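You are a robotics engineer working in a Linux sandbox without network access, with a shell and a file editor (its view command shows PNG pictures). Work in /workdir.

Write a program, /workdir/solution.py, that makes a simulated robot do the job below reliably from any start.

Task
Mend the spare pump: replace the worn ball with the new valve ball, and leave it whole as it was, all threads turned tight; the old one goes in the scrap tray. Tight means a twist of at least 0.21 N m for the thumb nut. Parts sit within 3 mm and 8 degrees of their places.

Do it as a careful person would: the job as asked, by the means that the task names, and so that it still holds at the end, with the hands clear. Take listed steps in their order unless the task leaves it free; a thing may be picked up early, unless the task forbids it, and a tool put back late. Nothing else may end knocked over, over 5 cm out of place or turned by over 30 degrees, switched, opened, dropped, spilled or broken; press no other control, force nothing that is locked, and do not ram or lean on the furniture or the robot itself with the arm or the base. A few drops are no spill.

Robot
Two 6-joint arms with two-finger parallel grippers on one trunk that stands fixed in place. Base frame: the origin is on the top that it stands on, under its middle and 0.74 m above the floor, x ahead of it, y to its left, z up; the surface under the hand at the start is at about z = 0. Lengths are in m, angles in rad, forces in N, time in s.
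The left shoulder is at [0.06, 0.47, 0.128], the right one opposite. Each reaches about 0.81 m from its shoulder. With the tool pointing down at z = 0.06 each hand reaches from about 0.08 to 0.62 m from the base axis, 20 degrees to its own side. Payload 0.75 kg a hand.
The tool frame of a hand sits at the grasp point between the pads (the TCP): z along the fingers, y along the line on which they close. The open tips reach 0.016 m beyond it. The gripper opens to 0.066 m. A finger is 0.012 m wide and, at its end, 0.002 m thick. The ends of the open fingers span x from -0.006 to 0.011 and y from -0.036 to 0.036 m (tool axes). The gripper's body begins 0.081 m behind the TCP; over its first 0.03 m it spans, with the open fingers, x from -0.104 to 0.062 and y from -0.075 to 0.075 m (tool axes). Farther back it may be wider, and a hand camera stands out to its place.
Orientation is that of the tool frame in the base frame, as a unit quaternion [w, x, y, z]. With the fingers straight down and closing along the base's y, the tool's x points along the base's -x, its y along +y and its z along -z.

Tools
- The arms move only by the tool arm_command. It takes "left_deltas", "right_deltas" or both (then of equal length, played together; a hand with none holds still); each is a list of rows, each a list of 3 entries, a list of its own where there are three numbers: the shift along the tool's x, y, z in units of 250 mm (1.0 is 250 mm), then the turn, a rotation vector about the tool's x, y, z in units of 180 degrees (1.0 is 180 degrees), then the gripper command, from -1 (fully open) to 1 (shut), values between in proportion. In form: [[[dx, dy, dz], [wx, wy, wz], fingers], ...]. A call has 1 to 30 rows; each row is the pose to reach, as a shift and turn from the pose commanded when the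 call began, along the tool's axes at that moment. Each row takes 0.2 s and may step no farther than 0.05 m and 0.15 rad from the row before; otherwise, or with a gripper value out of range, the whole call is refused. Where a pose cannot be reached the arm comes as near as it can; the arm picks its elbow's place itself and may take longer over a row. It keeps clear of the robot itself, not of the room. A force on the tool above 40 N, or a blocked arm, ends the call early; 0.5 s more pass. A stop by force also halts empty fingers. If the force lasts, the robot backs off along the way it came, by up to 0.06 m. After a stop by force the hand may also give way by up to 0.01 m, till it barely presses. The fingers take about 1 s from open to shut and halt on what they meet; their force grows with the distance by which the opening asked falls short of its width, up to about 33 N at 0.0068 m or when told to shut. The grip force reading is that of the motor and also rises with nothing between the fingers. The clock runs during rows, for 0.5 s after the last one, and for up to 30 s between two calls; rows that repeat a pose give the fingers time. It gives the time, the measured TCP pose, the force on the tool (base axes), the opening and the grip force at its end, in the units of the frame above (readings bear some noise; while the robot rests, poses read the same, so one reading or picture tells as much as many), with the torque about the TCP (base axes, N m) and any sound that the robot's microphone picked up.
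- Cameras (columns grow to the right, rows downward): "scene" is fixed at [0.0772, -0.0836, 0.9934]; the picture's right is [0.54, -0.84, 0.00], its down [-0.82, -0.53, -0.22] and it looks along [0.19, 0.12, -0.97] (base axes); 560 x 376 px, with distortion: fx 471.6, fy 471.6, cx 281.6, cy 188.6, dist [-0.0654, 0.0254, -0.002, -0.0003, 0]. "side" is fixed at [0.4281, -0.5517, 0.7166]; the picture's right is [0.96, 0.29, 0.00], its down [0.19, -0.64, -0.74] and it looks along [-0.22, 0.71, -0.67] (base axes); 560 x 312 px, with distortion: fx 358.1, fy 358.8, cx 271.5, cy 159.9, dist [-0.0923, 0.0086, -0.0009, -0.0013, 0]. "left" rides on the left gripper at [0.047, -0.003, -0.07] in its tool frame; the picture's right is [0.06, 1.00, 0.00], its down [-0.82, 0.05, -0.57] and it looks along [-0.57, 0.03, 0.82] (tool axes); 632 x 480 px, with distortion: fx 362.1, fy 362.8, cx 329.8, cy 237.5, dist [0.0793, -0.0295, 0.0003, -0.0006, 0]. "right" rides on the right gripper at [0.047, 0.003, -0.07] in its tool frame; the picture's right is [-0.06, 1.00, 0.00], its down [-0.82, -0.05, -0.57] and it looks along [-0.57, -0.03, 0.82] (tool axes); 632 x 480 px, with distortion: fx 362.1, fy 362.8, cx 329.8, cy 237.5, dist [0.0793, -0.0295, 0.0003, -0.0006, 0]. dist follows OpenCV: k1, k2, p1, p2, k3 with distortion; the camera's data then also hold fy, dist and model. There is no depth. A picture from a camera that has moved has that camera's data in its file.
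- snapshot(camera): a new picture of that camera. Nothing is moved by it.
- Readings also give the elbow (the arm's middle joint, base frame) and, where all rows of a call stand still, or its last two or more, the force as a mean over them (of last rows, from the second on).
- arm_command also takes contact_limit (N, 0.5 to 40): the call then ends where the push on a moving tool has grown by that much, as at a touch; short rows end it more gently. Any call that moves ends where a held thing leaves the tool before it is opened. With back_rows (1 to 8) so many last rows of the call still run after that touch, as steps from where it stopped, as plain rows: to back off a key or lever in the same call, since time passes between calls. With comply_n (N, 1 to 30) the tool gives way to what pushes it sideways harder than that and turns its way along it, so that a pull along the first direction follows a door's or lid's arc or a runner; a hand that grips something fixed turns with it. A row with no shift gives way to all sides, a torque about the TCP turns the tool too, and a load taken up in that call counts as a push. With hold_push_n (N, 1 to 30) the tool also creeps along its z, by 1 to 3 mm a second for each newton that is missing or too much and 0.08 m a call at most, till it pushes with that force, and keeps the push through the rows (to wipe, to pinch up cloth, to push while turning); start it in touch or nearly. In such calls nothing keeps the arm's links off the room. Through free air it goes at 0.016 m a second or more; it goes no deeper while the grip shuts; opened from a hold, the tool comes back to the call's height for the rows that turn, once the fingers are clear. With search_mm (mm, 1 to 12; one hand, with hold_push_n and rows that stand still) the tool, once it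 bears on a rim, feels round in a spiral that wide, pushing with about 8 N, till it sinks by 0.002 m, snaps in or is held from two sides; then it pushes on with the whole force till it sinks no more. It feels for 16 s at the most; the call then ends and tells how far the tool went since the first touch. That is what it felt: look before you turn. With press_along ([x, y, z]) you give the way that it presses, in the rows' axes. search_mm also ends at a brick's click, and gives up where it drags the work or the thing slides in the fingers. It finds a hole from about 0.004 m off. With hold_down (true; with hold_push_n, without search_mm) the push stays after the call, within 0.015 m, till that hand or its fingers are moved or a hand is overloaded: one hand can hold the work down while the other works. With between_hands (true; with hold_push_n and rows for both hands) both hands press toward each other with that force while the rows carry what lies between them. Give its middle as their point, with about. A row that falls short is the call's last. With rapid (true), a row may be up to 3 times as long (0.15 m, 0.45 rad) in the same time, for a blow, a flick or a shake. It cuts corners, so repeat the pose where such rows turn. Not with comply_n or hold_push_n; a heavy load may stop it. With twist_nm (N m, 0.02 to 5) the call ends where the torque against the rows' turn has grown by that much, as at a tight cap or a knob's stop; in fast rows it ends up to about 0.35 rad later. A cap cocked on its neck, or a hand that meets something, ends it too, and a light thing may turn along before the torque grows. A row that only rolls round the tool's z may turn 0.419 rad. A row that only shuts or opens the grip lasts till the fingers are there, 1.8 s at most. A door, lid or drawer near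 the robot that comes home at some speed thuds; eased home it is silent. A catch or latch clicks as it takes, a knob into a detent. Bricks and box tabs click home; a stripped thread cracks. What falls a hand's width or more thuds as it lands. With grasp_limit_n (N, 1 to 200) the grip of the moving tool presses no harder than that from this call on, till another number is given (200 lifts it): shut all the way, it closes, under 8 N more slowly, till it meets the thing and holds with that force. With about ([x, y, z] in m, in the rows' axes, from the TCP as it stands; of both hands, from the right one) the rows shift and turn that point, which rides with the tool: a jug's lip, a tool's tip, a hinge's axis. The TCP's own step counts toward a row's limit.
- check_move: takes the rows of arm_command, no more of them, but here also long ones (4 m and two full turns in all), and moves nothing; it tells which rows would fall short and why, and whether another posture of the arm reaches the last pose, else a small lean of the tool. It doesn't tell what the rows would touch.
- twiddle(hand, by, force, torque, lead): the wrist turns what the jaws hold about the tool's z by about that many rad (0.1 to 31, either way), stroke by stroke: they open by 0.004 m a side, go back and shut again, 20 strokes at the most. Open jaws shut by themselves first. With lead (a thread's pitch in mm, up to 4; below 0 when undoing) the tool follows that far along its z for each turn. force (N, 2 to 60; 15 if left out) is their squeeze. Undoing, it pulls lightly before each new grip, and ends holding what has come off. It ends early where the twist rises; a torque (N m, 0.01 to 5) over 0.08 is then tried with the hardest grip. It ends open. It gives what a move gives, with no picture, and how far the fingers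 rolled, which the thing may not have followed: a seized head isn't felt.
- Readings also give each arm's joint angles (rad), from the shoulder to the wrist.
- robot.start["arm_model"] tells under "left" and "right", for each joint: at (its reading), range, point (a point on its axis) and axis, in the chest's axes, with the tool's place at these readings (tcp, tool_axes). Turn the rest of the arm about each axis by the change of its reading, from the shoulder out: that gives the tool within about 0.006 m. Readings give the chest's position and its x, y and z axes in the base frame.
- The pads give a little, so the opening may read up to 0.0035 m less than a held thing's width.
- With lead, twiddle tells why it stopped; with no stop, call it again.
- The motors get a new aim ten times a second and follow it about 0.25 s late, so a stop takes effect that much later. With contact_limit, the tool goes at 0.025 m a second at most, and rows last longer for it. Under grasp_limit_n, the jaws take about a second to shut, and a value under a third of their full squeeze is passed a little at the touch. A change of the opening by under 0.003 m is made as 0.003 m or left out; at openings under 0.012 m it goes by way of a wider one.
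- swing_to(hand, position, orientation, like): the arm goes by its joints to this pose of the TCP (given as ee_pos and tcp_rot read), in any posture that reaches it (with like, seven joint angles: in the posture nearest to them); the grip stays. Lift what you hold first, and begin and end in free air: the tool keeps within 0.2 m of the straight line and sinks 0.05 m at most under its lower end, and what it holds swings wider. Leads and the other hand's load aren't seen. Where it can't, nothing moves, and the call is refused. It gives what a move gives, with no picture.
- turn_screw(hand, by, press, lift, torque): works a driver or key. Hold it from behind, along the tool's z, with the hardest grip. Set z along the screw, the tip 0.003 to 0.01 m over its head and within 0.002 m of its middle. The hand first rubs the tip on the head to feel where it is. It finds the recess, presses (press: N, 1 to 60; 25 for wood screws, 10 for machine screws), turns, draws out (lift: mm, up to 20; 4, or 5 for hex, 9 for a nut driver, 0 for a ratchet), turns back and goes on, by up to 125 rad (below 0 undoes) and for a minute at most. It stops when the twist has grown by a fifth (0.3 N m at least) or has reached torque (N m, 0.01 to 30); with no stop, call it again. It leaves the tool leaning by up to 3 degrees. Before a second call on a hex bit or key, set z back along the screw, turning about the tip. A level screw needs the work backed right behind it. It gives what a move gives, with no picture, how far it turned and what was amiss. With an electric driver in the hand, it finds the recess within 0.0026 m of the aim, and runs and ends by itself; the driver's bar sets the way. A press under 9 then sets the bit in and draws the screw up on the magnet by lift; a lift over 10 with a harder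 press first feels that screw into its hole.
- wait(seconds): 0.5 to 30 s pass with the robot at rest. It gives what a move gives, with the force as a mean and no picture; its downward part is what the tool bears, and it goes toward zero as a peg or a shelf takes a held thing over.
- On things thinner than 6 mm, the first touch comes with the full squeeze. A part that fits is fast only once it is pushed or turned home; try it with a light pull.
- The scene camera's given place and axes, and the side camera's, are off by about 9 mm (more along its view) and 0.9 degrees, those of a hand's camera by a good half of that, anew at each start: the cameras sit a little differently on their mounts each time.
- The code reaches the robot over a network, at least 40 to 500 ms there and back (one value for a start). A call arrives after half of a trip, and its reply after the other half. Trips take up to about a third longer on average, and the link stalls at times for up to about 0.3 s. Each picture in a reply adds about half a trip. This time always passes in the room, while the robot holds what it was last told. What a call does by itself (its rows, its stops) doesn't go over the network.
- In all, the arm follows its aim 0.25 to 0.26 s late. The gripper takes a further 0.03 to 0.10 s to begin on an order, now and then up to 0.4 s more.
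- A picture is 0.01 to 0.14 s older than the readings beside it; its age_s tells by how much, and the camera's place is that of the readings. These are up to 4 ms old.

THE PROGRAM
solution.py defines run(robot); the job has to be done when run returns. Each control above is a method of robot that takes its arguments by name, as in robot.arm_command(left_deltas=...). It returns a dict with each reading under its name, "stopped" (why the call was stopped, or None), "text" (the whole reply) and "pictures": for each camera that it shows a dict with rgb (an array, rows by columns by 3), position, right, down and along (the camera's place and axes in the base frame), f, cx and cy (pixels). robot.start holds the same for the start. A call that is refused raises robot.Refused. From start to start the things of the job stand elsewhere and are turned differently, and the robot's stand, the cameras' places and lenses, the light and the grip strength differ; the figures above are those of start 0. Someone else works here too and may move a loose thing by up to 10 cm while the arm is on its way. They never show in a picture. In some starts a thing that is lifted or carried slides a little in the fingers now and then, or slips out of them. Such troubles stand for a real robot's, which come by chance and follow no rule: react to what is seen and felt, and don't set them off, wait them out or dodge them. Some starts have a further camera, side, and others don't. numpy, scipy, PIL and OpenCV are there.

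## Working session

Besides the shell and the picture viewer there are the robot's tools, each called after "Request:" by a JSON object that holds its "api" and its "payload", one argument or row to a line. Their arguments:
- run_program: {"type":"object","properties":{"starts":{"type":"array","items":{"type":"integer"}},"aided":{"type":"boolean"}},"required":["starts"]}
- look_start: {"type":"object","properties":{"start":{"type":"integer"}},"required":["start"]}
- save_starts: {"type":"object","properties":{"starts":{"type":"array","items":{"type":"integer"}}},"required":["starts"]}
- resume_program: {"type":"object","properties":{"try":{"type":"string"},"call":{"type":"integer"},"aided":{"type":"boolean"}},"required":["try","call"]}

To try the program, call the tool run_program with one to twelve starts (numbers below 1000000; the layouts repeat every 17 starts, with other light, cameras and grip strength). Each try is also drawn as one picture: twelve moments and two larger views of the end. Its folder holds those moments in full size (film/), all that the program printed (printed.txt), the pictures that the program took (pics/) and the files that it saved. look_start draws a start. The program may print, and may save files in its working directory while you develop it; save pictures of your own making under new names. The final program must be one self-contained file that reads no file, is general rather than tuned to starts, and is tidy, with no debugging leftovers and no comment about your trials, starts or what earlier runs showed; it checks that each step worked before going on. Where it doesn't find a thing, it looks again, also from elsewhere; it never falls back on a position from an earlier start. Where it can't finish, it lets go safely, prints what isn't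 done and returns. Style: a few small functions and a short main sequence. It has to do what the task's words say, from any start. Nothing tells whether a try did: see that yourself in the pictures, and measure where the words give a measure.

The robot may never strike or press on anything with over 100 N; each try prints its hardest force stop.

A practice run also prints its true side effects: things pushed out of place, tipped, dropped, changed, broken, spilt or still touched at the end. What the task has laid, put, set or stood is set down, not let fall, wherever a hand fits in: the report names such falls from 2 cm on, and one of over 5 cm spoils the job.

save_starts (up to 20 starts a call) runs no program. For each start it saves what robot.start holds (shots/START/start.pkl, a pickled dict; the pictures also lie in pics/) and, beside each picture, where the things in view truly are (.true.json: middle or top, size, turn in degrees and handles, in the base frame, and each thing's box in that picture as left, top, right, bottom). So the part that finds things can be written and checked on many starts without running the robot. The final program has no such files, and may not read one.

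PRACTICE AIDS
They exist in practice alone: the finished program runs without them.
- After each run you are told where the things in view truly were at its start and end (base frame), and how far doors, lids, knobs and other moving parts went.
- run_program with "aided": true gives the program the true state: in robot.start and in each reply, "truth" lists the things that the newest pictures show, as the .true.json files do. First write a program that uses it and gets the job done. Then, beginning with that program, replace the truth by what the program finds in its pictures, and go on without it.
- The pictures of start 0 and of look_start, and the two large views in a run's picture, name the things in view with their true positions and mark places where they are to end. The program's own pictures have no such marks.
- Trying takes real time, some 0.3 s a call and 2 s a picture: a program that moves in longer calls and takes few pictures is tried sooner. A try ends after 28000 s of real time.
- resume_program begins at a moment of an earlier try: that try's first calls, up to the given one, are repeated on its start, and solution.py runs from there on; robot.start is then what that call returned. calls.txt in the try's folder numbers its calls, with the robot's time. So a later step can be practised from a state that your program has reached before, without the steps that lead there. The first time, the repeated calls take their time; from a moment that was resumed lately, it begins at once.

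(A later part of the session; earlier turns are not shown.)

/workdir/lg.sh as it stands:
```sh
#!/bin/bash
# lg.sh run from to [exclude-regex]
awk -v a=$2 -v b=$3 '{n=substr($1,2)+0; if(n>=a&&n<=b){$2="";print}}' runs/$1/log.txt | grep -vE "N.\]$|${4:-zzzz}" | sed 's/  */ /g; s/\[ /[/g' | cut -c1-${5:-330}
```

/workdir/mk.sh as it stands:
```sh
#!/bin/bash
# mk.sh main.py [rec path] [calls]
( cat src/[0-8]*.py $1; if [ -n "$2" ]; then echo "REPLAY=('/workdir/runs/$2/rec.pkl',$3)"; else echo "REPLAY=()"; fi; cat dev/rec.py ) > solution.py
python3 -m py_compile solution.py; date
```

Request:
{"api": "run_program", "payload": {
  "starts": [143,144,146,147,148,149,150,151,152,153,154,155],
  "aided": true
}}

```text
start 143: the program ran to its end; ended at 888 s after 698 calls; force stops 0; side effects: none; picture: runs/018_start143/film.png
truly, at the start (base frame, m): valve ball middle [0.472, -0.304, 0.011], turned -47.0 degrees; manifold middle [0.285, -0.04, 0.122], turned -90.0 degrees; thumb nut middle [0.285, 0.07, 0.11], turned -90.0 degrees; thumb nut middle [0.285, -0.15, 0.11], turned -90.0 degrees; pump scrap top [0.282, 0.188, 0.004], turned -118.0 degrees; scrap tray middle [0.282, 0.188, 0.015], turned -118.0 degrees; ball rest middle [0.365, -0.29, 0.006], turned -90.0 degrees; leaflet middle [0.575, -0.008, 0.133], turned -96.0 degrees
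truly, at the end (base frame, m): valve ball middle [0.285, -0.085, 0.108], turned 32.0 degrees; manifold middle [0.284, -0.039, 0.122], turned -90.0 degrees; thumb nut middle [0.285, 0.07, 0.11], turned -51.0 degrees; thumb nut middle [0.285, -0.15, 0.11], turned 113.0 degrees; worn ball middle [0.282, 0.186, 0.015], turned 165.0 degrees; pump scrap top [0.282, 0.187, 0.004], turned -118.0 degrees; ball rest middle [0.365, -0.29, 0.006], turned -90.0 degrees; scrap tray middle [0.282, 0.187, 0.015], turned -118.0 degrees; sealed spares carton middle [0.645, -0.405, 0.015], turned -94.0 degrees; sealed lacquer tin middle [0.655, 0.49, 0.039], turned -45.0 degrees
Mishap: the left hand's camera does not make out the pump.
Mishap: the left nut slipped out of the fingers.
Mishap: the right nut slipped out of the fingers.
Mishap: the worn ball slipped out of the fingers.
Mishap: the manifold slipped out of the fingers.
The pump is mended.
wall 1128 cpu 57 05:07:23

start 144: the program ran to its end; ended at 853 s after 614 calls; force stops 0; side effects: none; picture: runs/018_start144/film.png
truly, at the start (base frame, m): valve ball middle [0.36, 0.009, 0.011], turned -64.0 degrees; manifold middle [0.235, 0.01, 0.122], turned -90.0 degrees; thumb nut middle [0.235, 0.12, 0.11], turned -90.0 degrees; thumb nut middle [0.235, -0.1, 0.11], turned -90.0 degrees; pump scrap top [0.271, 0.222, 0.004], turned 19.0 degrees; scrap tray middle [0.271, 0.222, 0.015], turned 19.0 degrees; ball rest middle [0.315, -0.24, 0.006], turned -90.0 degrees; leaflet middle [0.541, -0.01, 0.133], turned -79.0 degrees
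truly, at the end (base frame, m): valve ball middle [0.236, -0.035, 0.108], turned -79.0 degrees; manifold middle [0.235, 0.009, 0.122], turned -90.0 degrees; thumb nut middle [0.235, 0.12, 0.11], turned -131.0 degrees; thumb nut middle [0.235, -0.1, 0.11], turned -104.0 degrees; worn ball middle [0.268, 0.221, 0.015], turned -55.0 degrees; pump scrap top [0.271, 0.222, 0.004], turned 19.0 degrees; ball rest middle [0.315, -0.24, 0.006], turned -90.0 degrees; scrap tray middle [0.271, 0.222, 0.015], turned 19.0 degrees; sealed spares carton middle [0.595, -0.355, 0.015], turned -94.0 degrees; sealed spares carton middle [0.595, 0.375, 0.015], turned -84.0 degrees; sealed lacquer tin middle [0.605, 0.54, 0.039], turned -45.0 degrees; painted swatch middle [0.615, -0.51, 0.009], turned -120.0 degrees
Mishap: the manifold slipped out of the fingers.
The pump is mended.
wall 1045 cpu 36 05:05:37

start 146: the program ran to its end; ended at 996 s after 708 calls; force stops 0; side effects: none; picture: runs/018_start146/film.png
truly, at the start (base frame, m): valve ball middle [0.447, -0.164, 0.011], turned 161.0 degrees; manifold middle [0.285, -0.04, 0.122], turned -90.0 degrees; thumb nut middle [0.285, 0.07, 0.11], turned -90.0 degrees; thumb nut middle [0.285, -0.15, 0.11], turned -90.0 degrees; pump scrap top [0.392, 0.197, 0.004], turned -147.0 degrees; scrap tray middle [0.392, 0.197, 0.015], turned -147.0 degrees; ball rest middle [0.365, -0.29, 0.006], turned -90.0 degrees; leaflet middle [0.6, -0.042, 0.133], turned -87.0 degrees
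truly, at the end (base frame, m): valve ball middle [0.285, -0.085, 0.108], turned -168.0 degrees; manifold middle [0.284, -0.039, 0.122], turned -90.0 degrees; thumb nut middle [0.285, 0.07, 0.11], turned -141.0 degrees; thumb nut middle [0.285, -0.15, 0.11], turned 67.0 degrees; worn ball middle [0.394, 0.197, 0.015], turned 47.0 degrees; pump scrap top [0.393, 0.196, 0.004], turned -147.0 degrees; ball rest middle [0.365, -0.29, 0.006], turned -90.0 degrees; scrap tray middle [0.393, 0.196, 0.015], turned -147.0 degrees; sealed spares carton middle [0.645, -0.405, 0.015], turned -94.0 degrees; sealed lacquer tin middle [0.655, 0.49, 0.039], turned -45.0 degrees
Mishap: the right nut slipped out of the fingers.
Mishap: the manifold slipped out of the fingers.
Mishap: the new ball slipped out of the fingers.
Mishap: the cage slipped out of the fingers.
The pump is mended.
wall 1258 cpu 78 05:09:32

start 147: the program ran to its end; ended at 507 s after 292 calls; force stops 0; side effects: none; picture: runs/018_start147/film.png
truly, at the start (base frame, m): valve ball middle [0.175, -0.164, 0.011], turned -114.0 degrees; manifold middle [0.285, -0.04, 0.122], turned -90.0 degrees; thumb nut middle [0.285, 0.07, 0.11], turned -90.0 degrees; thumb nut middle [0.285, -0.15, 0.11], turned -90.0 degrees; pump scrap top [0.322, 0.16, 0.004], turned -2.0 degrees; scrap tray middle [0.322, 0.16, 0.015], turned -2.0 degrees; ball rest middle [0.365, -0.29, 0.006], turned -90.0 degrees; leaflet middle [0.566, -0.03, 0.133], turned -71.0 degrees
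truly, at the end (base frame, m): valve seat middle [0.285, 0.005, 0.094], turned -92.0 degrees; valve ball middle [0.286, 0.005, 0.109], turned -86.0 degrees; ball cage middle [0.369, -0.502, 0.024], turned 3.0 degrees; valve seat middle [0.284, -0.085, 0.092], turned -90.0 degrees; valve ball middle [0.175, -0.164, 0.011], turned -114.0 degrees; ball cage middle [0.481, -0.299, 0.015], turned -8.0 degrees; manifold middle [0.414, -0.511, 0.024], turned 0.0 degrees; thumb nut middle [0.173, 0.214, 0.012], turned -101.0 degrees; thumb nut middle [0.254, -0.285, 0.012], turned -167.0 degrees; worn ball middle [0.456, -0.136, 0.011], turned -67.0 degrees; pump scrap top [0.322, 0.16, 0.004], turned -2.0 degrees; ball rest middle [0.365, -0.29, 0.006], turned -90.0 degrees; scrap tray middle [0.322, 0.16, 0.015], turned -2.0 degrees; sealed spares carton middle [0.645, -0.405, 0.015], turned -94.0 degrees; sealed lacquer tin middle [0.655, 0.49, 0.039], turned -45.0 degrees; sealed spares carton middle [0.645, 0.325, 0.015], turned -84.0 degrees
Mishap: the manifold slipped out of the fingers.
Mishap: the manifold is not where it was put.
Stopped: the manifold is nowhere to be seen. Not done: take off the manifold; single out the worn ball; take off the cage; scrap the worn ball; put on the new ball; put on the cage; put on the manifold; screw on the left nut; screw on the right nut; screw on the left nut.
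wall 630 cpu 63 04:58:23

start 148: the program ran to its end; ended at 1169 s after 730 calls; force stops 0; side effects: none; picture: runs/018_start148/film.png
truly, at the start (base frame, m): valve ball middle [0.29, -0.055, 0.011], turned 47.0 degrees; manifold middle [0.185, -0.04, 0.122], turned -90.0 degrees; thumb nut middle [0.185, 0.07, 0.11], turned -90.0 degrees; thumb nut middle [0.185, -0.15, 0.11], turned -90.0 degrees; pump scrap top [0.299, 0.252, 0.004], turned -81.0 degrees; leaflet middle [0.472, -0.097, 0.133], turned -96.0 degrees; scrap tray middle [0.299, 0.252, 0.015], turned -81.0 degrees; ball rest middle [0.265, -0.29, 0.006], turned -90.0 degrees
truly, at the end (base frame, m): valve ball middle [0.184, -0.084, 0.108], turned -29.0 degrees; manifold middle [0.185, -0.039, 0.122], turned -90.0 degrees; thumb nut middle [0.185, 0.07, 0.11], turned -121.0 degrees; thumb nut middle [0.185, -0.15, 0.11], turned -106.0 degrees; worn ball middle [0.303, 0.25, 0.015], turned -6.0 degrees; pump scrap top [0.3, 0.251, 0.004], turned -81.0 degrees; ball rest middle [0.266, -0.292, 0.006], turned -91.0 degrees; scrap tray middle [0.3, 0.251, 0.015], turned -81.0 degrees; sealed lacquer tin middle [0.555, 0.49, 0.039], turned -45.0 degrees; sealed spares carton middle [0.545, -0.405, 0.015], turned -94.0 degrees; sealed spares carton middle [0.545, 0.325, 0.015], turned -84.0 degrees; painted swatch middle [0.565, -0.56, 0.009], turned -120.0 degrees; leaflet middle [0.472, -0.097, 0.133], turned -96.0 degrees
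Mishap: the right nut slipped out of the fingers.
Mishap: the cage slipped out of the fingers.
Mishap: the cage slipped out of the fingers.
Mishap: the right nut slipped out of the fingers.
The pump is mended.
wall 1395 cpu 68 05:11:27

start 149: the program ran to its end; ended at 876 s after 667 calls; force stops 4, the hardest at 47 N; side effects: none; picture: runs/018_start149/film.png
truly, at the start (base frame, m): valve ball middle [0.09, -0.025, 0.011], turned 23.0 degrees; manifold middle [0.235, 0.06, 0.122], turned -90.0 degrees; thumb nut middle [0.235, 0.17, 0.11], turned -90.0 degrees; thumb nut middle [0.235, -0.05, 0.11], turned -90.0 degrees; pump scrap top [0.304, 0.279, 0.004], turned 7.0 degrees; scrap tray middle [0.304, 0.279, 0.015], turned 7.0 degrees; leaflet middle [0.503, 0.088, 0.133], turned -85.0 degrees; ball rest middle [0.315, -0.19, 0.006], turned -90.0 degrees; painted swatch middle [0.615, -0.46, 0.009], turned -120.0 degrees
truly, at the end (base frame, m): valve seat middle [0.235, 0.105, 0.092], turned -90.0 degrees; valve ball middle [0.235, 0.105, 0.108], turned -90.0 degrees; ball cage middle [0.235, 0.106, 0.111], turned -90.0 degrees; valve seat middle [0.235, 0.015, 0.092], turned -90.0 degrees; valve ball middle [0.235, 0.015, 0.108], turned -64.0 degrees; ball cage middle [0.236, 0.015, 0.111], turned -90.0 degrees; manifold middle [0.185, 0.226, 0.024], turned -104.0 degrees; thumb nut middle [0.322, 0.43, 0.012], turned -60.0 degrees; thumb nut middle [0.229, -0.278, 0.013], turned -173.0 degrees; worn ball middle [0.304, 0.285, 0.015], turned 142.0 degrees; pump scrap top [0.304, 0.279, 0.004], turned 7.0 degrees; scrap tray middle [0.304, 0.279, 0.015], turned 7.0 degrees; ball rest middle [0.315, -0.19, 0.006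], turned -90.0 degrees; sealed spares carton middle [0.595, 0.425, 0.015], turned -84.0 degrees; sealed spares carton middle [0.595, -0.305, 0.015], turned -94.0 degrees; painted swatch middle [0.615, -0.46, 0.009], turned -120.0 degrees
Mishap: the right nut slipped out of the fingers.
Mishap: the worn ball slipped out of the fingers.
Mishap: the new ball slipped out of the fingers.
Mishap: the manifold slipped out of the fingers.
Mishap: the manifold slipped out of the fingers.
Mishap: the hand does not get to the manifold.
Mishap: the left arm was stopped: stopped in row 18 (left hand): the force on the tool passed its limit at 40 N (the readings are from after the stop); the commanded pose is now the measured one.
Mishap: the hand does not get to the manifold.
Mishap: the left arm was stopped: stopped in row 16 (left hand): the force on the tool passed its limit at 40 N (the readings are from after the stop); the commanded pose is now the measured one.
Mishap: the left arm was stopped: stopped in row 14 (left hand): the force on the tool passed its limit at 42 N (the readings are from after the stop); the commanded pose is now the measured one.
Stopped: the left arm was stopped: stopped in row 1 (left hand): the force on the tool passed its limit at 47 N (the readings are from after the stop); the commanded pose is now the measured one. Not done: put on the manifold; screw on the left nut; screw on the right nut; screw on the left nut.
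wall 1051 cpu 72 05:05:44

start 150: the program ran to its end; ended at 458 s after 259 calls; force stops 0; side effects: none; picture: runs/018_start150/film.png
truly, at the start (base frame, m): valve ball middle [0.298, -0.094, 0.011], turned 169.0 degrees; manifold middle [0.185, -0.04, 0.122], turned -90.0 degrees; thumb nut middle [0.185, 0.07, 0.11], turned -90.0 degrees; thumb nut middle [0.185, -0.15, 0.11], turned -90.0 degrees; pump scrap top [0.166, 0.222, 0.004], turned 177.0 degrees; leaflet middle [0.495, -0.077, 0.133], turned -93.0 degrees; ball rest middle [0.265, -0.29, 0.006], turned -90.0 degrees; scrap tray middle [0.166, 0.222, 0.015], turned 177.0 degrees
truly, at the end (base frame, m): valve ball middle [0.185, 0.005, 0.108], turned -90.0 degrees; ball cage middle [0.185, 0.005, 0.111], turned -90.0 degrees; valve ball middle [0.298, -0.094, 0.011], turned 169.0 degrees; ball cage middle [0.185, -0.085, 0.111], turned -90.0 degrees; manifold middle [0.361, -0.151, 0.024], turned -92.0 degrees; thumb nut middle [0.301, 0.332, 0.012], turned -133.0 degrees; thumb nut middle [0.045, -0.211, 0.012], turned -69.0 degrees; worn ball middle [0.185, -0.085, 0.108], turned -90.0 degrees; pump scrap top [0.166, 0.222, 0.004], turned 177.0 degrees; ball rest middle [0.265, -0.29, 0.006], turned -90.0 degrees; scrap tray middle [0.166, 0.222, 0.015], turned 177.0 degrees; sealed lacquer tin middle [0.555, 0.49, 0.039], turned -45.0 degrees; sealed spares carton middle [0.545, -0.405, 0.015], turned -94.0 degrees; sealed spares carton middle [0.545, 0.325, 0.015], turned -84.0 degrees; painted swatch middle [0.565, -0.56, 0.009], turned -120.0 degrees; leaflet middle [0.499, -0.078, 0.133], turned -92.0 degrees
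Mishap: the left nut slipped out of the fingers.
Mishap: the manifold slipped out of the fingers.
Stopped: the manifold is nowhere to be seen. Not done: take off the manifold; single out the worn ball; take off the cage; scrap the worn ball; put on the new ball; put on the cage; put on the manifold; screw on the left nut; screw on the right nut; screw on the left nut.
wall 551 cpu 60 04:57:43

start 151: the program ran to its end; ended at 1051 s after 773 calls; force stops 0; side effects: none; picture: runs/018_start151/film.png
truly, at the start (base frame, m): valve ball middle [0.274, 0.118, 0.011], turned 132.0 degrees; manifold middle [0.135, 0.01, 0.122], turned -90.0 degrees; thumb nut middle [0.135, 0.12, 0.11], turned -90.0 degrees; thumb nut middle [0.135, -0.1, 0.11], turned -90.0 degrees; pump scrap top [0.084, 0.193, 0.004], turned -158.0 degrees; leaflet middle [0.412, -0.002, 0.133], turned -80.0 degrees; scrap tray middle [0.084, 0.193, 0.015], turned -158.0 degrees; sealed spares carton middle [0.495, -0.355, 0.015], turned -94.0 degrees; painted swatch middle [0.515, -0.51, 0.009], turned -120.0 degrees; sealed spares carton middle [0.495, 0.375, 0.015], turned -84.0 degrees; ball rest middle [0.215, -0.24, 0.006], turned -90.0 degrees; sealed lacquer tin middle [0.505, -0.74, 0.039], turned -113.0 degrees
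truly, at the end (base frame, m): valve ball middle [0.135, -0.035, 0.108], turned -12.0 degrees; manifold middle [0.134, 0.009, 0.122], turned -90.0 degrees; thumb nut middle [0.135, 0.12, 0.11], turned 153.0 degrees; thumb nut middle [0.135, -0.1, 0.11], turned -98.0 degrees; worn ball middle [0.089, 0.194, 0.015], turned -53.0 degrees; pump scrap top [0.085, 0.191, 0.004], turned -158.0 degrees; ball rest middle [0.215, -0.24, 0.006], turned -90.0 degrees; sealed spares carton middle [0.495, 0.375, 0.015], turned -84.0 degrees; sealed spares carton middle [0.495, -0.355, 0.015], turned -94.0 degrees; sealed lacquer tin middle [0.505, 0.54, 0.039], turned -45.0 degrees; painted swatch middle [0.515, -0.51, 0.009], turned -120.0 degrees; scrap tray middle [0.085, 0.191, 0.015], turned -158.0 degrees
Mishap: the left nut slipped out of the fingers.
Mishap: the manifold slipped out of the fingers.
Mishap: the cage slipped out of the fingers.
Mishap: the manifold slipped out of the fingers.
The pump is mended.
wall 1364 cpu 72 05:10:37

start 152: the program ran to its end; ended at 976 s after 676 calls; force stops 0; side effects: none; picture: runs/018_start152/film.png
truly, at the start (base frame, m): valve ball middle [0.267, -0.15, 0.011], turned -164.0 degrees; manifold middle [0.185, -0.04, 0.122], turned -90.0 degrees; thumb nut middle [0.185, 0.07, 0.11], turned -90.0 degrees; thumb nut middle [0.185, -0.15, 0.11], turned -90.0 degrees; pump scrap top [0.214, 0.192, 0.004], turned -21.0 degrees; leaflet middle [0.487, -0.096, 0.133], turned -94.0 degrees; ball rest middle [0.265, -0.29, 0.006], turned -90.0 degrees; scrap tray middle [0.214, 0.192, 0.015], turned -21.0 degrees; sealed spares carton middle [0.545, -0.405, 0.015], turned -94.0 degrees
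truly, at the end (base frame, m): valve ball middle [0.185, -0.085, 0.108], turned 129.0 degrees; manifold middle [0.186, -0.039, 0.122], turned -90.0 degrees; thumb nut middle [0.185, 0.07, 0.11], turned -113.0 degrees; thumb nut middle [0.185, -0.15, 0.11], turned 115.0 degrees; worn ball middle [0.214, 0.193, 0.015], turned 52.0 degrees; pump scrap top [0.214, 0.192, 0.004], turned -21.0 degrees; ball rest middle [0.265, -0.29, 0.006], turned -90.0 degrees; scrap tray middle [0.214, 0.192, 0.015], turned -21.0 degrees; sealed lacquer tin middle [0.555, 0.49, 0.039], turned -45.0 degrees; sealed spares carton middle [0.545, -0.405, 0.015], turned -94.0 degrees; sealed spares carton middle [0.545, 0.325, 0.015], turned -84.0 degrees; painted swatch middle [0.565, -0.56, 0.009], turned -120.0 degrees; leaflet middle [0.487, -0.096, 0.133], turned -94.0 degrees
Mishap: the cage slipped out of the fingers.
Mishap: the manifold slipped out of the fingers.
Mishap: the right nut slipped out of the fingers.
The pump is mended.
wall 1242 cpu 61 05:09:17

start 153: the program ran to its end; ended at 1152 s after 822 calls; force stops 0; side effects: none; picture: runs/018_start153/film.png
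truly, at the start (base frame, m): valve ball middle [0.373, 0.061, 0.011], turned 163.0 degrees; manifold middle [0.285, 0.01, 0.122], turned -90.0 degrees; thumb nut middle [0.285, 0.12, 0.11], turned -90.0 degrees; thumb nut middle [0.285, -0.1, 0.11], turned -90.0 degrees; pump scrap top [0.26, 0.187, 0.004], turned -161.0 degrees; scrap tray middle [0.26, 0.187, 0.015], turned -161.0 degrees; ball rest middle [0.365, -0.24, 0.006], turned -90.0 degrees; leaflet middle [0.586, 0.027, 0.133], turned -83.0 degrees
truly, at the end (base frame, m): valve ball middle [0.285, -0.035, 0.108], turned -11.0 degrees; manifold middle [0.284, 0.009, 0.122], turned -90.0 degrees; thumb nut middle [0.285, 0.12, 0.11], turned -179.0 degrees; thumb nut middle [0.285, -0.1, 0.11], turned -158.0 degrees; worn ball middle [0.26, 0.187, 0.015], turned -101.0 degrees; pump scrap top [0.26, 0.184, 0.004], turned -161.0 degrees; ball rest middle [0.365, -0.24, 0.006], turned -90.0 degrees; scrap tray middle [0.26, 0.184, 0.015], turned -161.0 degrees; sealed spares carton middle [0.645, -0.355, 0.015], turned -94.0 degrees; sealed spares carton middle [0.645, 0.375, 0.015], turned -84.0 degrees
Mishap: the left nut slipped out of the fingers.
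Mishap: the new ball slipped out of the fingers.
Mishap: the left nut slipped out of the fingers.
Mishap: the left nut slipped out of the fingers.
Mishap: the right nut slipped out of the fingers.
The pump is mended.
wall 1512 cpu 77 05:13:05

start 154: the program ran to its end; ended at 983 s after 744 calls; force stops 0; side effects: none; picture: runs/018_start154/film.png
truly, at the start (base frame, m): valve ball middle [0.384, -0.111, 0.011], turned 86.0 degrees; manifold middle [0.285, -0.04, 0.122], turned -90.0 degrees; thumb nut middle [0.285, 0.07, 0.11], turned -90.0 degrees; thumb nut middle [0.285, -0.15, 0.11], turned -90.0 degrees; pump scrap top [0.372, 0.185, 0.004], turned -109.0 degrees; ball rest middle [0.365, -0.29, 0.006], turned -90.0 degrees; scrap tray middle [0.372, 0.185, 0.015], turned -109.0 degrees; leaflet middle [0.595, -0.002, 0.133], turned -83.0 degrees
truly, at the end (base frame, m): valve ball middle [0.285, -0.085, 0.108], turned -177.0 degrees; manifold middle [0.286, -0.041, 0.122], turned -90.0 degrees; thumb nut middle [0.285, 0.07, 0.11], turned 15.0 degrees; thumb nut middle [0.285, -0.15, 0.11], turned -114.0 degrees; worn ball middle [0.37, 0.192, 0.015], turned 95.0 degrees; pump scrap top [0.374, 0.184, 0.004], turned -109.0 degrees; ball rest middle [0.365, -0.29, 0.006], turned -90.0 degrees; scrap tray middle [0.374, 0.184, 0.015], turned -109.0 degrees; sealed spares carton middle [0.645, -0.405, 0.015], turned -94.0 degrees; sealed lacquer tin middle [0.655, 0.49, 0.039], turned -45.0 degrees
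Mishap: the left nut slipped out of the fingers.
Mishap: the cage slipped out of the fingers.
Mishap: the manifold slipped out of the fingers.
Mishap: the manifold slipped out of the fingers.
Mishap: the left nut slipped out of the fingers.
The pump is mended.
wall 1292 cpu 98 05:09:45

start 155: the program ran to its end; ended at 1073 s after 726 calls; force stops 0; side effects: none; picture: runs/018_start155/film.png
truly, at the start (base frame, m): valve ball middle [0.379, 0.056, 0.011], turned -167.0 degrees; manifold middle [0.285, -0.04, 0.122], turned -90.0 degrees; thumb nut middle [0.285, 0.07, 0.11], turned -90.0 degrees; thumb nut middle [0.285, -0.15, 0.11], turned -90.0 degrees; pump scrap top [0.321, 0.213, 0.004], turned 69.0 degrees; scrap tray middle [0.321, 0.213, 0.015], turned 69.0 degrees; ball rest middle [0.365, -0.29, 0.006], turned -90.0 degrees; leaflet middle [0.55, -0.064, 0.133], turned -97.0 degrees
truly, at the end (base frame, m): manifold middle [0.285, -0.04, 0.122], turned -89.0 degrees; thumb nut middle [0.285, 0.07, 0.11], turned 81.0 degrees; thumb nut middle [0.285, -0.15, 0.11], turned -129.0 degrees; worn ball middle [0.315, 0.218, 0.015], turned 109.0 degrees; pump scrap top [0.321, 0.213, 0.004], turned 69.0 degrees; ball rest middle [0.365, -0.29, 0.006], turned -90.0 degrees; scrap tray middle [0.321, 0.213, 0.015], turned 69.0 degrees; sealed spares carton middle [0.645, -0.405, 0.015], turned -94.0 degrees; sealed lacquer tin middle [0.655, 0.49, 0.039], turned -45.0 degrees
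Mishap: the new ball slipped out of the fingers.
Mishap: the left nut slipped out of the fingers.
The pump is mended.
wall 1341 cpu 53 05:10:13
```

```bash
cd /workdir && ./mk.sh dev/m1.py; for r in 147 149 150; do echo == $r; grep -E "manifold|MISHAP|stopped in" runs/018_start$r/log.txt | grep -v "torque grew" | awk '{$2="";print}' | sed 's/  */ /g; s/\[ /[/g' | awk '/DROP manifold/{f=1} f' | grep -v "recognised manifold 0.5$" | cut -c1-150 | head -${N:-34}; done
```

```text
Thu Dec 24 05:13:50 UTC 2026
== 147
#166 DROP manifold [0.287 -0.041 0.159]
#167 MISHAP the manifold slipped out of the fingers
#168 free manifold [('right', array([0.455, -0.34 ]), 0, np.float64(-0.0))]
#171 found manifold NOT SEEN
#173 recognised manifold 0.6866152820063048
#173 found manifold [165. 18. 27.2] tilt [-54.5 -16.7] yaw -163.1 true [133. 7. 24.] 96
#173 plan manifold right 64.2 [0. -0. -36.]
#175 recognised manifold 0.6631432063923044
#175 spot manifold [164.9 20. 27.9] tilt [-54.4 -16.7] yaw -162.9 true [133. 7. 24.] 96
#177 spot manifold [164.5 19.7 27.4] tilt [-54.5 -16.6] yaw -163.1 true [133. 7. 24.] 96
#186 spot manifold [166.3 21.1 26.7] tilt [-54.4 -17. ] yaw -162.6 true [135. 9. 24.] 96
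#187 plan manifold right 73.3 [0. -0. -35.]
#189 spot manifold [166.3 20.9 26.3] tilt [-54.4 -16.9] yaw -162.8 true [135. 9. 24.] 96
#191 spot manifold [166.6 20.8 27.2] tilt [-54.4 -16.9] yaw -162.8 true [135. 9. 24.] 96
#197 spot manifold [167.2 22. 26.5] tilt [-54.3 -17.3] yaw -162.4 true [136. 9. 24.] 96
#199 free manifold [('right', array([0.41, -0.45]), -90, np.float64(0.003))]
#199 plan manifold right 3.7 [-36. 0. 94.]
#214 spot manifold NOT SEEN
#214 MISHAP the manifold is not where it was put
#216 free manifold [('right', array([0.455, -0.34 ]), 0, np.float64(-0.0))]
#219 found manifold NOT SEEN
#221 found manifold NOT SEEN
#223 found manifold NOT SEEN
#225 found manifold NOT SEEN
#227 found manifold NOT SEEN
#229 found manifold NOT SEEN
#231 found manifold NOT SEEN
#233 found manifold NOT SEEN
#235 found manifold NOT SEEN
#237 found manifold NOT SEEN
#240 found manifold NOT SEEN
#242 found manifold NOT SEEN
#244 found manifold NOT SEEN
#247 found manifold NOT SEEN
== 149
#408 DROP manifold [0.122 0.167 0.186]
#409 MISHAP the manifold slipped out of the fingers
#413 found manifold NOT SEEN
#415 recognised manifold 0.8148007803829681
#415 found manifold [-164.2 141.8 1.3] tilt [-0.7 0.4] yaw -2.5 true [-167. 141. 34.] 0
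#415 plan manifold left 3.7 [-0. -0. 86.]
#417 recognised manifold 0.8241929300587431
#417 spot manifold [-165. 140.9 -0.3] tilt [-0.5 0.4] yaw -2.4 true [-167. 141. 34.] 0
#419 spot manifold [-165.2 140.8 0.1] tilt [-0.5 0.4] yaw -2.2 true [-167. 141. 34.] 0
#425 spot manifold [-164.7 140.6 1.2] tilt [-1.2 0.2] yaw -1.6 true [-167. 141. 34.] 0
#427 plan manifold left 10.8 [0. 1. 67.]
#428 arm_command ['stopped in row 6 (left hand): the held thing left the tool; the commanded pose is now the measured one']
#428 MISHAP the manifold slipped out of the fingers
#433 recognised manifold 0.9167653636261957
#433 found manifold [-119.9 141.5 28.8] tilt [56.8 -4.6] yaw -4.6 true [-88. 138. 24.] 96
#433 plan manifold left 67.6 [-2. -24. 64.]
#435 recognised manifold 0.683334784618708
#435 spot manifold [-118.8 142.2 26.2] tilt [56.9 -4.3] yaw -4.3 true [-88. 138. 24.] 96
#437 spot manifold [-118.4 141.6 26.2] tilt [56.9 -4.1] yaw -4.1 true [-88. 138. 24.] 96
#449 spot manifold NOT SEEN
#454 found manifold NOT SEEN
#456 recognised manifold 0.8979452143566541
#456 found manifold [-111.5 144.6 30. ] tilt [56.8 -5.2] yaw -5.2 true [-80. 141. 24.] 96
#456 plan manifold left 70.0 [-2. -24. -118.]
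#460 recognised manifold 0.7116510816969392
#460 spot manifold [-112. 144.2 25.1] tilt [56.9 -4.2] yaw -4.2 true [-80. 141. 24.] 96
#462 spot manifold [-111.4 144.1 25. ] tilt [57. -4.] yaw -4.1 true [-80. 141. 24.] 96
#473 spot manifold [-104.4 145.8 30.7] tilt [55.9 -3.9] yaw -4.0 true [-73. 143. 25.] 105
#474 plan manifold left 81.3 [-2. -36. 62.]
#477 spot manifold [-106. 147.4 26.7] tilt [57. -3.6] yaw -3.6 true [-75. 144. 24.] 96
#479 spot manifold [-105.3 152.6 27.6] tilt [56.5 -8.4] yaw -8.3 true [-75. 144. 24.] 96
#492 spot manifold [-106.8 152.9 34.5] tilt [56.6 -8.6] yaw -8.6 true [-61. 145. 24.] 96
#493 plan manifold left 67.8 [-2. -12. 57.]
#495 spot manifold [-101.7 152.2 25.7] tilt [56.5 -7.8] yaw -7.8 true [-70. 148. 24.] 96
== 150
#187 DROP manifold [0.244 -0.217 0.185]
#188 MISHAP the manifold slipped out of the fingers
#189 free manifold [('right', array([0.32, -0.46]), -45, np.float64(0.008))]
#192 found manifold NOT SEEN
#194 found manifold NOT SEEN
#197 found manifold NOT SEEN
#199 found manifold NOT SEEN
#201 found manifold NOT SEEN
#203 found manifold NOT SEEN
#205 found manifold NOT SEEN
#207 found manifold NOT SEEN
#209 found manifold NOT SEEN
#211 found manifold NOT SEEN
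#214 found manifold NOT SEEN
#216 found manifold NOT SEEN
#218 found manifold NOT SEEN
#220 found manifold NOT SEEN
#222 found manifold NOT SEEN
#224 found manifold NOT SEEN
#226 found manifold NOT SEEN
#228 found manifold NOT SEEN
#230 found manifold NOT SEEN
#234 found manifold NOT SEEN
#236 found manifold NOT SEEN
#238 found manifold NOT SEEN
#240 found manifold NOT SEEN
#242 found manifold NOT SEEN
#244 found manifold NOT SEEN
#246 found manifold NOT SEEN
#248 found manifold NOT SEEN
#251 found manifold NOT SEEN
#253 found manifold NOT SEEN
#255 found manifold NOT SEEN
#257 found manifold NOT SEEN
```

View /workdir/runs/018_start147/film.png

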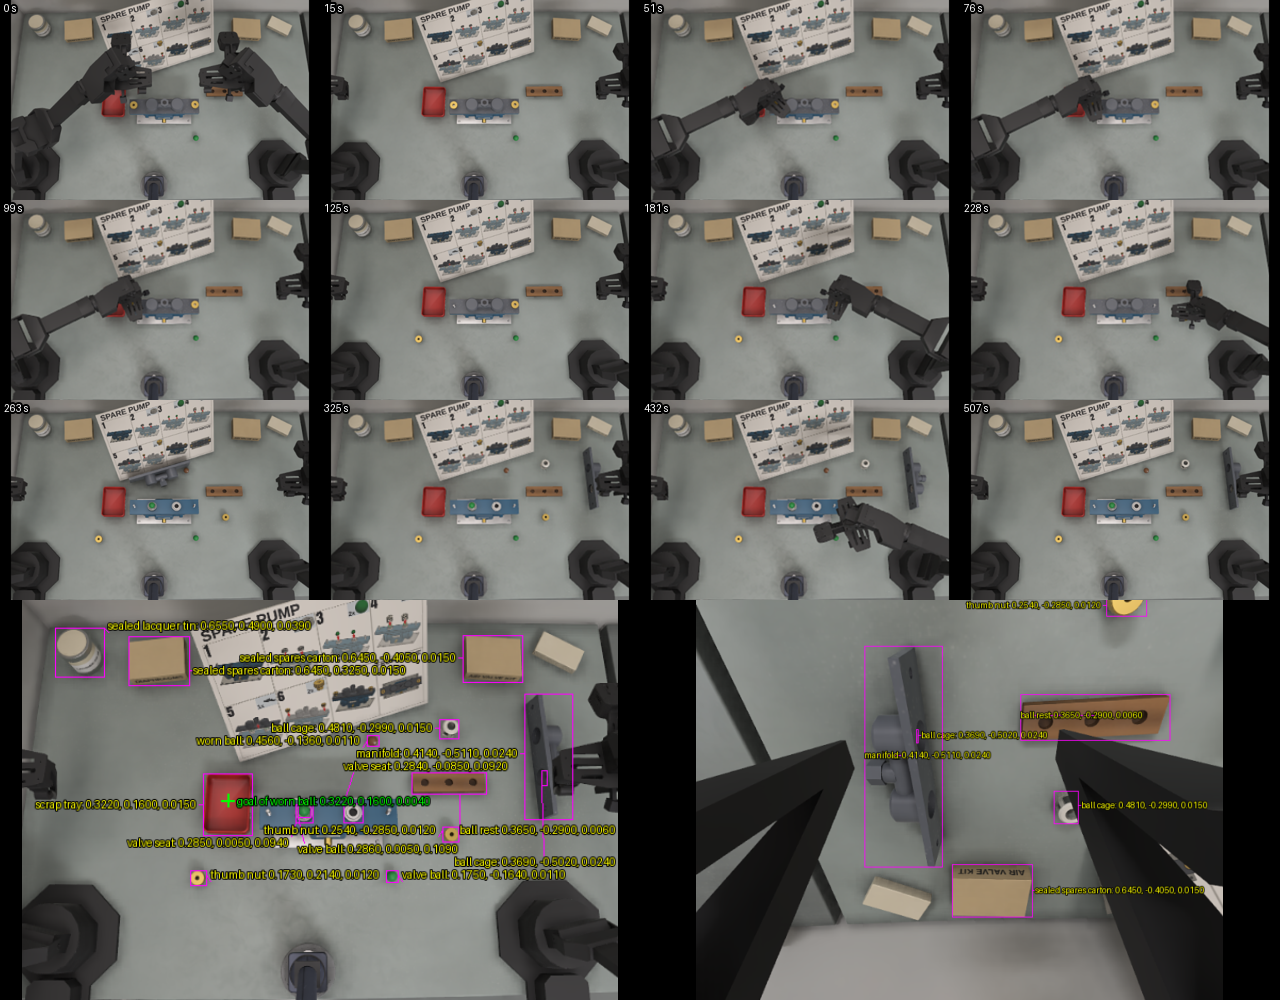

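```bash
cd /workdir && ./lg.sh 018_start149 433 449 "fit|err" 140; echo; grep -E "plan|MISHAP|stopped in" runs/018_start149/log.txt | awk '{n=substr($1,2)+0; if(n>=493){$2="";print}}' | sed 's/  */ /g; s/\[ /[/g' | cut -c1-120; cat rp.py; cat t20.py
```

```text
#433 recognised manifold 0.9167653636261957
#433 found manifold [-119.9 141.5 28.8] tilt [56.8 -4.6] yaw -4.6 true [-88. 138. 24.] 96
#433 plan manifold left 67.6 [-2. -24. 64.]
#435 recognised manifold 0.683334784618708
#435 spot manifold [-118.8 142.2 26.2] tilt [56.9 -4.3] yaw -4.3 true [-88. 138. 24.] 96
#437 spot manifold [-118.4 141.6 26.2] tilt [56.9 -4.1] yaw -4.1 true [-88. 138. 24.] 96
#437 settle 7.4,0.0,-15.7 0.4,-0.2,0.5 l z63.2 lag -1,-1,2 f -0,-1,1 tq 0.0 w 43.9
#438 settle 1.1,0.4,-4.6 0.6,-0.2,0.2 l z52.1 lag -0,-1,3 f -2,2,10 tq 0.06 w 43.3
#439 settle 0.1,-0.1,1.3 0.4,0.1,-0.1 l z51.8 lag -0,-1,-0 f -1,-0,4 tq -0.09 w 42.9
#439 settle 5.1,-0.4,-15.2 0.4,0.1,-0.1 l z51.8 lag -0,-1,-0 f -1,-0,4 tq -0.09 w 42.9
#440 settle -0.1,2.9,-12.7 1.1,0.5,-0.1 l z49.3 lag 1,-4,10 f -1,5,19 tq -0.02 w 42.4
#441 settle 3.0,2.7,-19.6 1.2,0.4,-0.2 l z49.0 lag 1,-7,6 f 0,-4,15 tq 0.05 w 42.2
#442 settle 2.2,0.7,1.8 0.3,0.1,0.7 l z48.2 lag -1,-7,2 f -1,-6,13 tq 0.0 w 41.6
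#443 settle 1.1,-2.8,0.8 -0.2,-0.3,-0.3 l z48.4 lag -1,-4,-1 f -1,-5,8 tq -0.08 w 41.6
#444 settle 0.9,-3.1,0.8 -0.3,-0.5,-0.4 l z48.4 lag -2,-1,-2 f -3,-2,4 tq -0.06 w 41.6
#445 settle -0.3,-4.3,0.8 -0.7,-0.3,-0.4 l z48.4 lag -2,2,-2 f -1,2,2 tq -0.04 w 41.6
#446 settle -0.9,-3.9,0.5 -1.2,-0.1,-0.2 l z48.7 lag -1,6,-2 f -1,4,3 tq -0.01 w 41.6
#447 settle -0.8,-1.4,0.2 -1.0,-0.1,-0.2 l z49.0 lag -0,6,-2 f 0,5,0 tq -0.04 w 41.8
#449 recognised manifold 0.5
#449 spot manifold NOT SEEN

#493 plan manifold left 67.8 [-2. -12. 57.]
#508 MISHAP the hand does not get to the manifold
#509 plan manifold left 76.7 [-4. -36. -120.]
#526 plan manifold left 86.8 [-1. -12. -123.]
#541 plan manifold left 79.6 [2. 24. 59.]
#543 arm_command ['stops so far: 1, the hardest at 40 N', 'stopped in row 18 (left hand): the force on the tool passed i
#543 MISHAP the left arm was stopped: stopped in row 18 (left hand): the force on the tool passed its limit at 40 N (the
#545 plan manifold left 83.7 [-1. -12. -120.]
#561 plan manifold left 83.7 [-1. -12. 62.]
#576 plan manifold left 88.3 [-3. -36. -119.]
#593 plan manifold left 88.0 [-2. -36. 59.]
#611 MISHAP the hand does not get to the manifold
#612 plan manifold left 84.2 [0. 0. -120.]
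#615 plan manifold left 93.2 [-4. -24. -127.]
#632 plan manifold left 83.3 [4. 24. -130.]
#633 arm_command ['stops so far: 2, the hardest at 40 N', 'stopped in row 16 (left hand): the force on the tool passed i
#633 MISHAP the left arm was stopped: stopped in row 16 (left hand): the force on the tool passed its limit at 40 N (the
#636 plan manifold left 95.3 [4. 24. -130.]
#638 arm_command ['stops so far: 3, the hardest at 42 N', 'stopped in row 14 (left hand): the force on the tool passed i
#638 MISHAP the left arm was stopped: stopped in row 14 (left hand): the force on the tool passed its limit at 42 N (the
#641 plan manifold left 103.3 [-6. -36. -129.]
#660 plan manifold left 85.5 [5. 23. 46.]
#665 arm_command ['stops so far: 4, the hardest at 47 N', 'stopped in row 1 (left hand): the force on the tool passed it
"""rp.py run [from-call] : replay a run offline with solution.py; collects fits"""
import sys,pickle,numpy as np,importlib.util,os,io,contextlib
from dv import load,draw,mont,cv2
def replay(run,src='solution.py',quiet=True):
    spec=importlib.util.spec_from_file_location('S',src); S=importlib.util.module_from_spec(spec); spec.loader.exec_module(S)
    S.REPLAY=(f'/workdir/runs/{run}/rec.pkl',10**6); S.fits=[]
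    S.DEBUG=lambda p,sh,f,s,i: S.fits.append((S.REC.n,p,sh,f,s))
    with contextlib.redirect_stdout(io.StringIO()) as out: S.run(None)
    S.out=out.getvalue(); return S
def show(fits,cols=3,scale=1,crop=None):
    ims=[]
    for n,p,sh,f,s in fits:
        im=draw(p,[(sh,f)] if f is not None else [],scale,True)
        if crop: im=im[int(crop[1]*scale):int(crop[3]*scale),int(crop[0]*scale):int(crop[2]*scale)].copy()
        cv2.putText(im,f'{n} {s:.2f}',(5,25),0,.8,(0,255,255),2); ims.append(im)
    mont(ims,cols)
def prepare(run,src=None):
    """module ready to replay a (stress) run"""
    import re
    spec=importlib.util.spec_from_file_location('S',src or f'runs/{run}/solution.py'); S=importlib.util.module_from_spec(spec); spec.loader.exec_module(S)
    S.REPLAY=(f'/workdir/runs/{run}/rec.pkl',10**6); S.DEBUG=lambda *a:None
    L=open(f'runs/{run}/log.txt').read(); drops={int(n) for n in re.findall(r'#(\d+) \S+ DROP (?!detour)',L)}
    if hasattr(S,'_send'):
        def send(self,changes,**o):
            if S.REC.n+1 in drops:
                rows=list(S.REC.old[S.REC.n+1][1].values())[0]; self.note(self.robot.arm_command())
                self.aim=self.aim@S.pose(np.array(rows[-1][0])*.25,np.array(rows[-1][1])*np.pi)
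                return S._send(self,[np.zeros(6)])
            S._send(self,changes,**o)
        S.Arm.send=send
    return S
class Halt(BaseException): pass
def upto(run,n):
    """replay till call n is about to be made; returns module and bench"""
    S=prepare(run); B=[]; init=S.Bench.__init__
    def i2(s,r): init(s,r); B.append(s)
    S.Bench.__init__=i2; ga=S.Rec.__getattr__
    def g2(s,name):
        if s.n+1>=n: raise Halt
        return ga(s,name)
    S.Rec.__getattr__=g2
    with contextlib.redirect_stdout(io.StringIO()), contextlib.suppress(Halt): S.run(None)
    return S,B[0]
from dv import *
ims=[]
for a in sys.argv[2:]:
    r,ns=a.split(':'); R=load(r)
    for n in map(int,ns.split(',')):
        d=list(R[n][2]['pictures'].values())[0]
        x0,y0,x1,y1=map(int,sys.argv[1].split(','))
        im=np.asarray(d['rgb'])[y0:y1,x0:x1,::-1].copy(); im=cv2.resize(im,None,fx=1.6,fy=1.6,interpolation=cv2.INTER_CUBIC); cv2.putText(im,r[-3:]+' '+str(n),(5,20),0,.6,(0,255,255),1); ims.append(im)
mont(ims,3,'a',1)
```

```bash
cd /workdir && cat t10.py; OMP_NUM_THREADS=1 python3 t10.py 018_start147:214,219,221 018_start150:192,194,197 018_start149:437,449,454
```

```text
from dv import *
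ims=[]
for a in sys.argv[1:]:
    r,ns=a.split(':'); R=load(r)
    for n in map(int,ns.split(',')):
        d=list(R[n][2]['pictures'].values())[0]
        im=np.asarray(d['rgb'])[...,::-1].copy(); cv2.putText(im,r+' '+str(n),(5,30),0,.8,(0,255,255),2); ims.append(im)
mont(ims,4 if len(ims)>6 else 3 if len(ims)>4 else 2,'a',.6 if len(ims)>6 else .75 if len(ims)>4 else 1)
```

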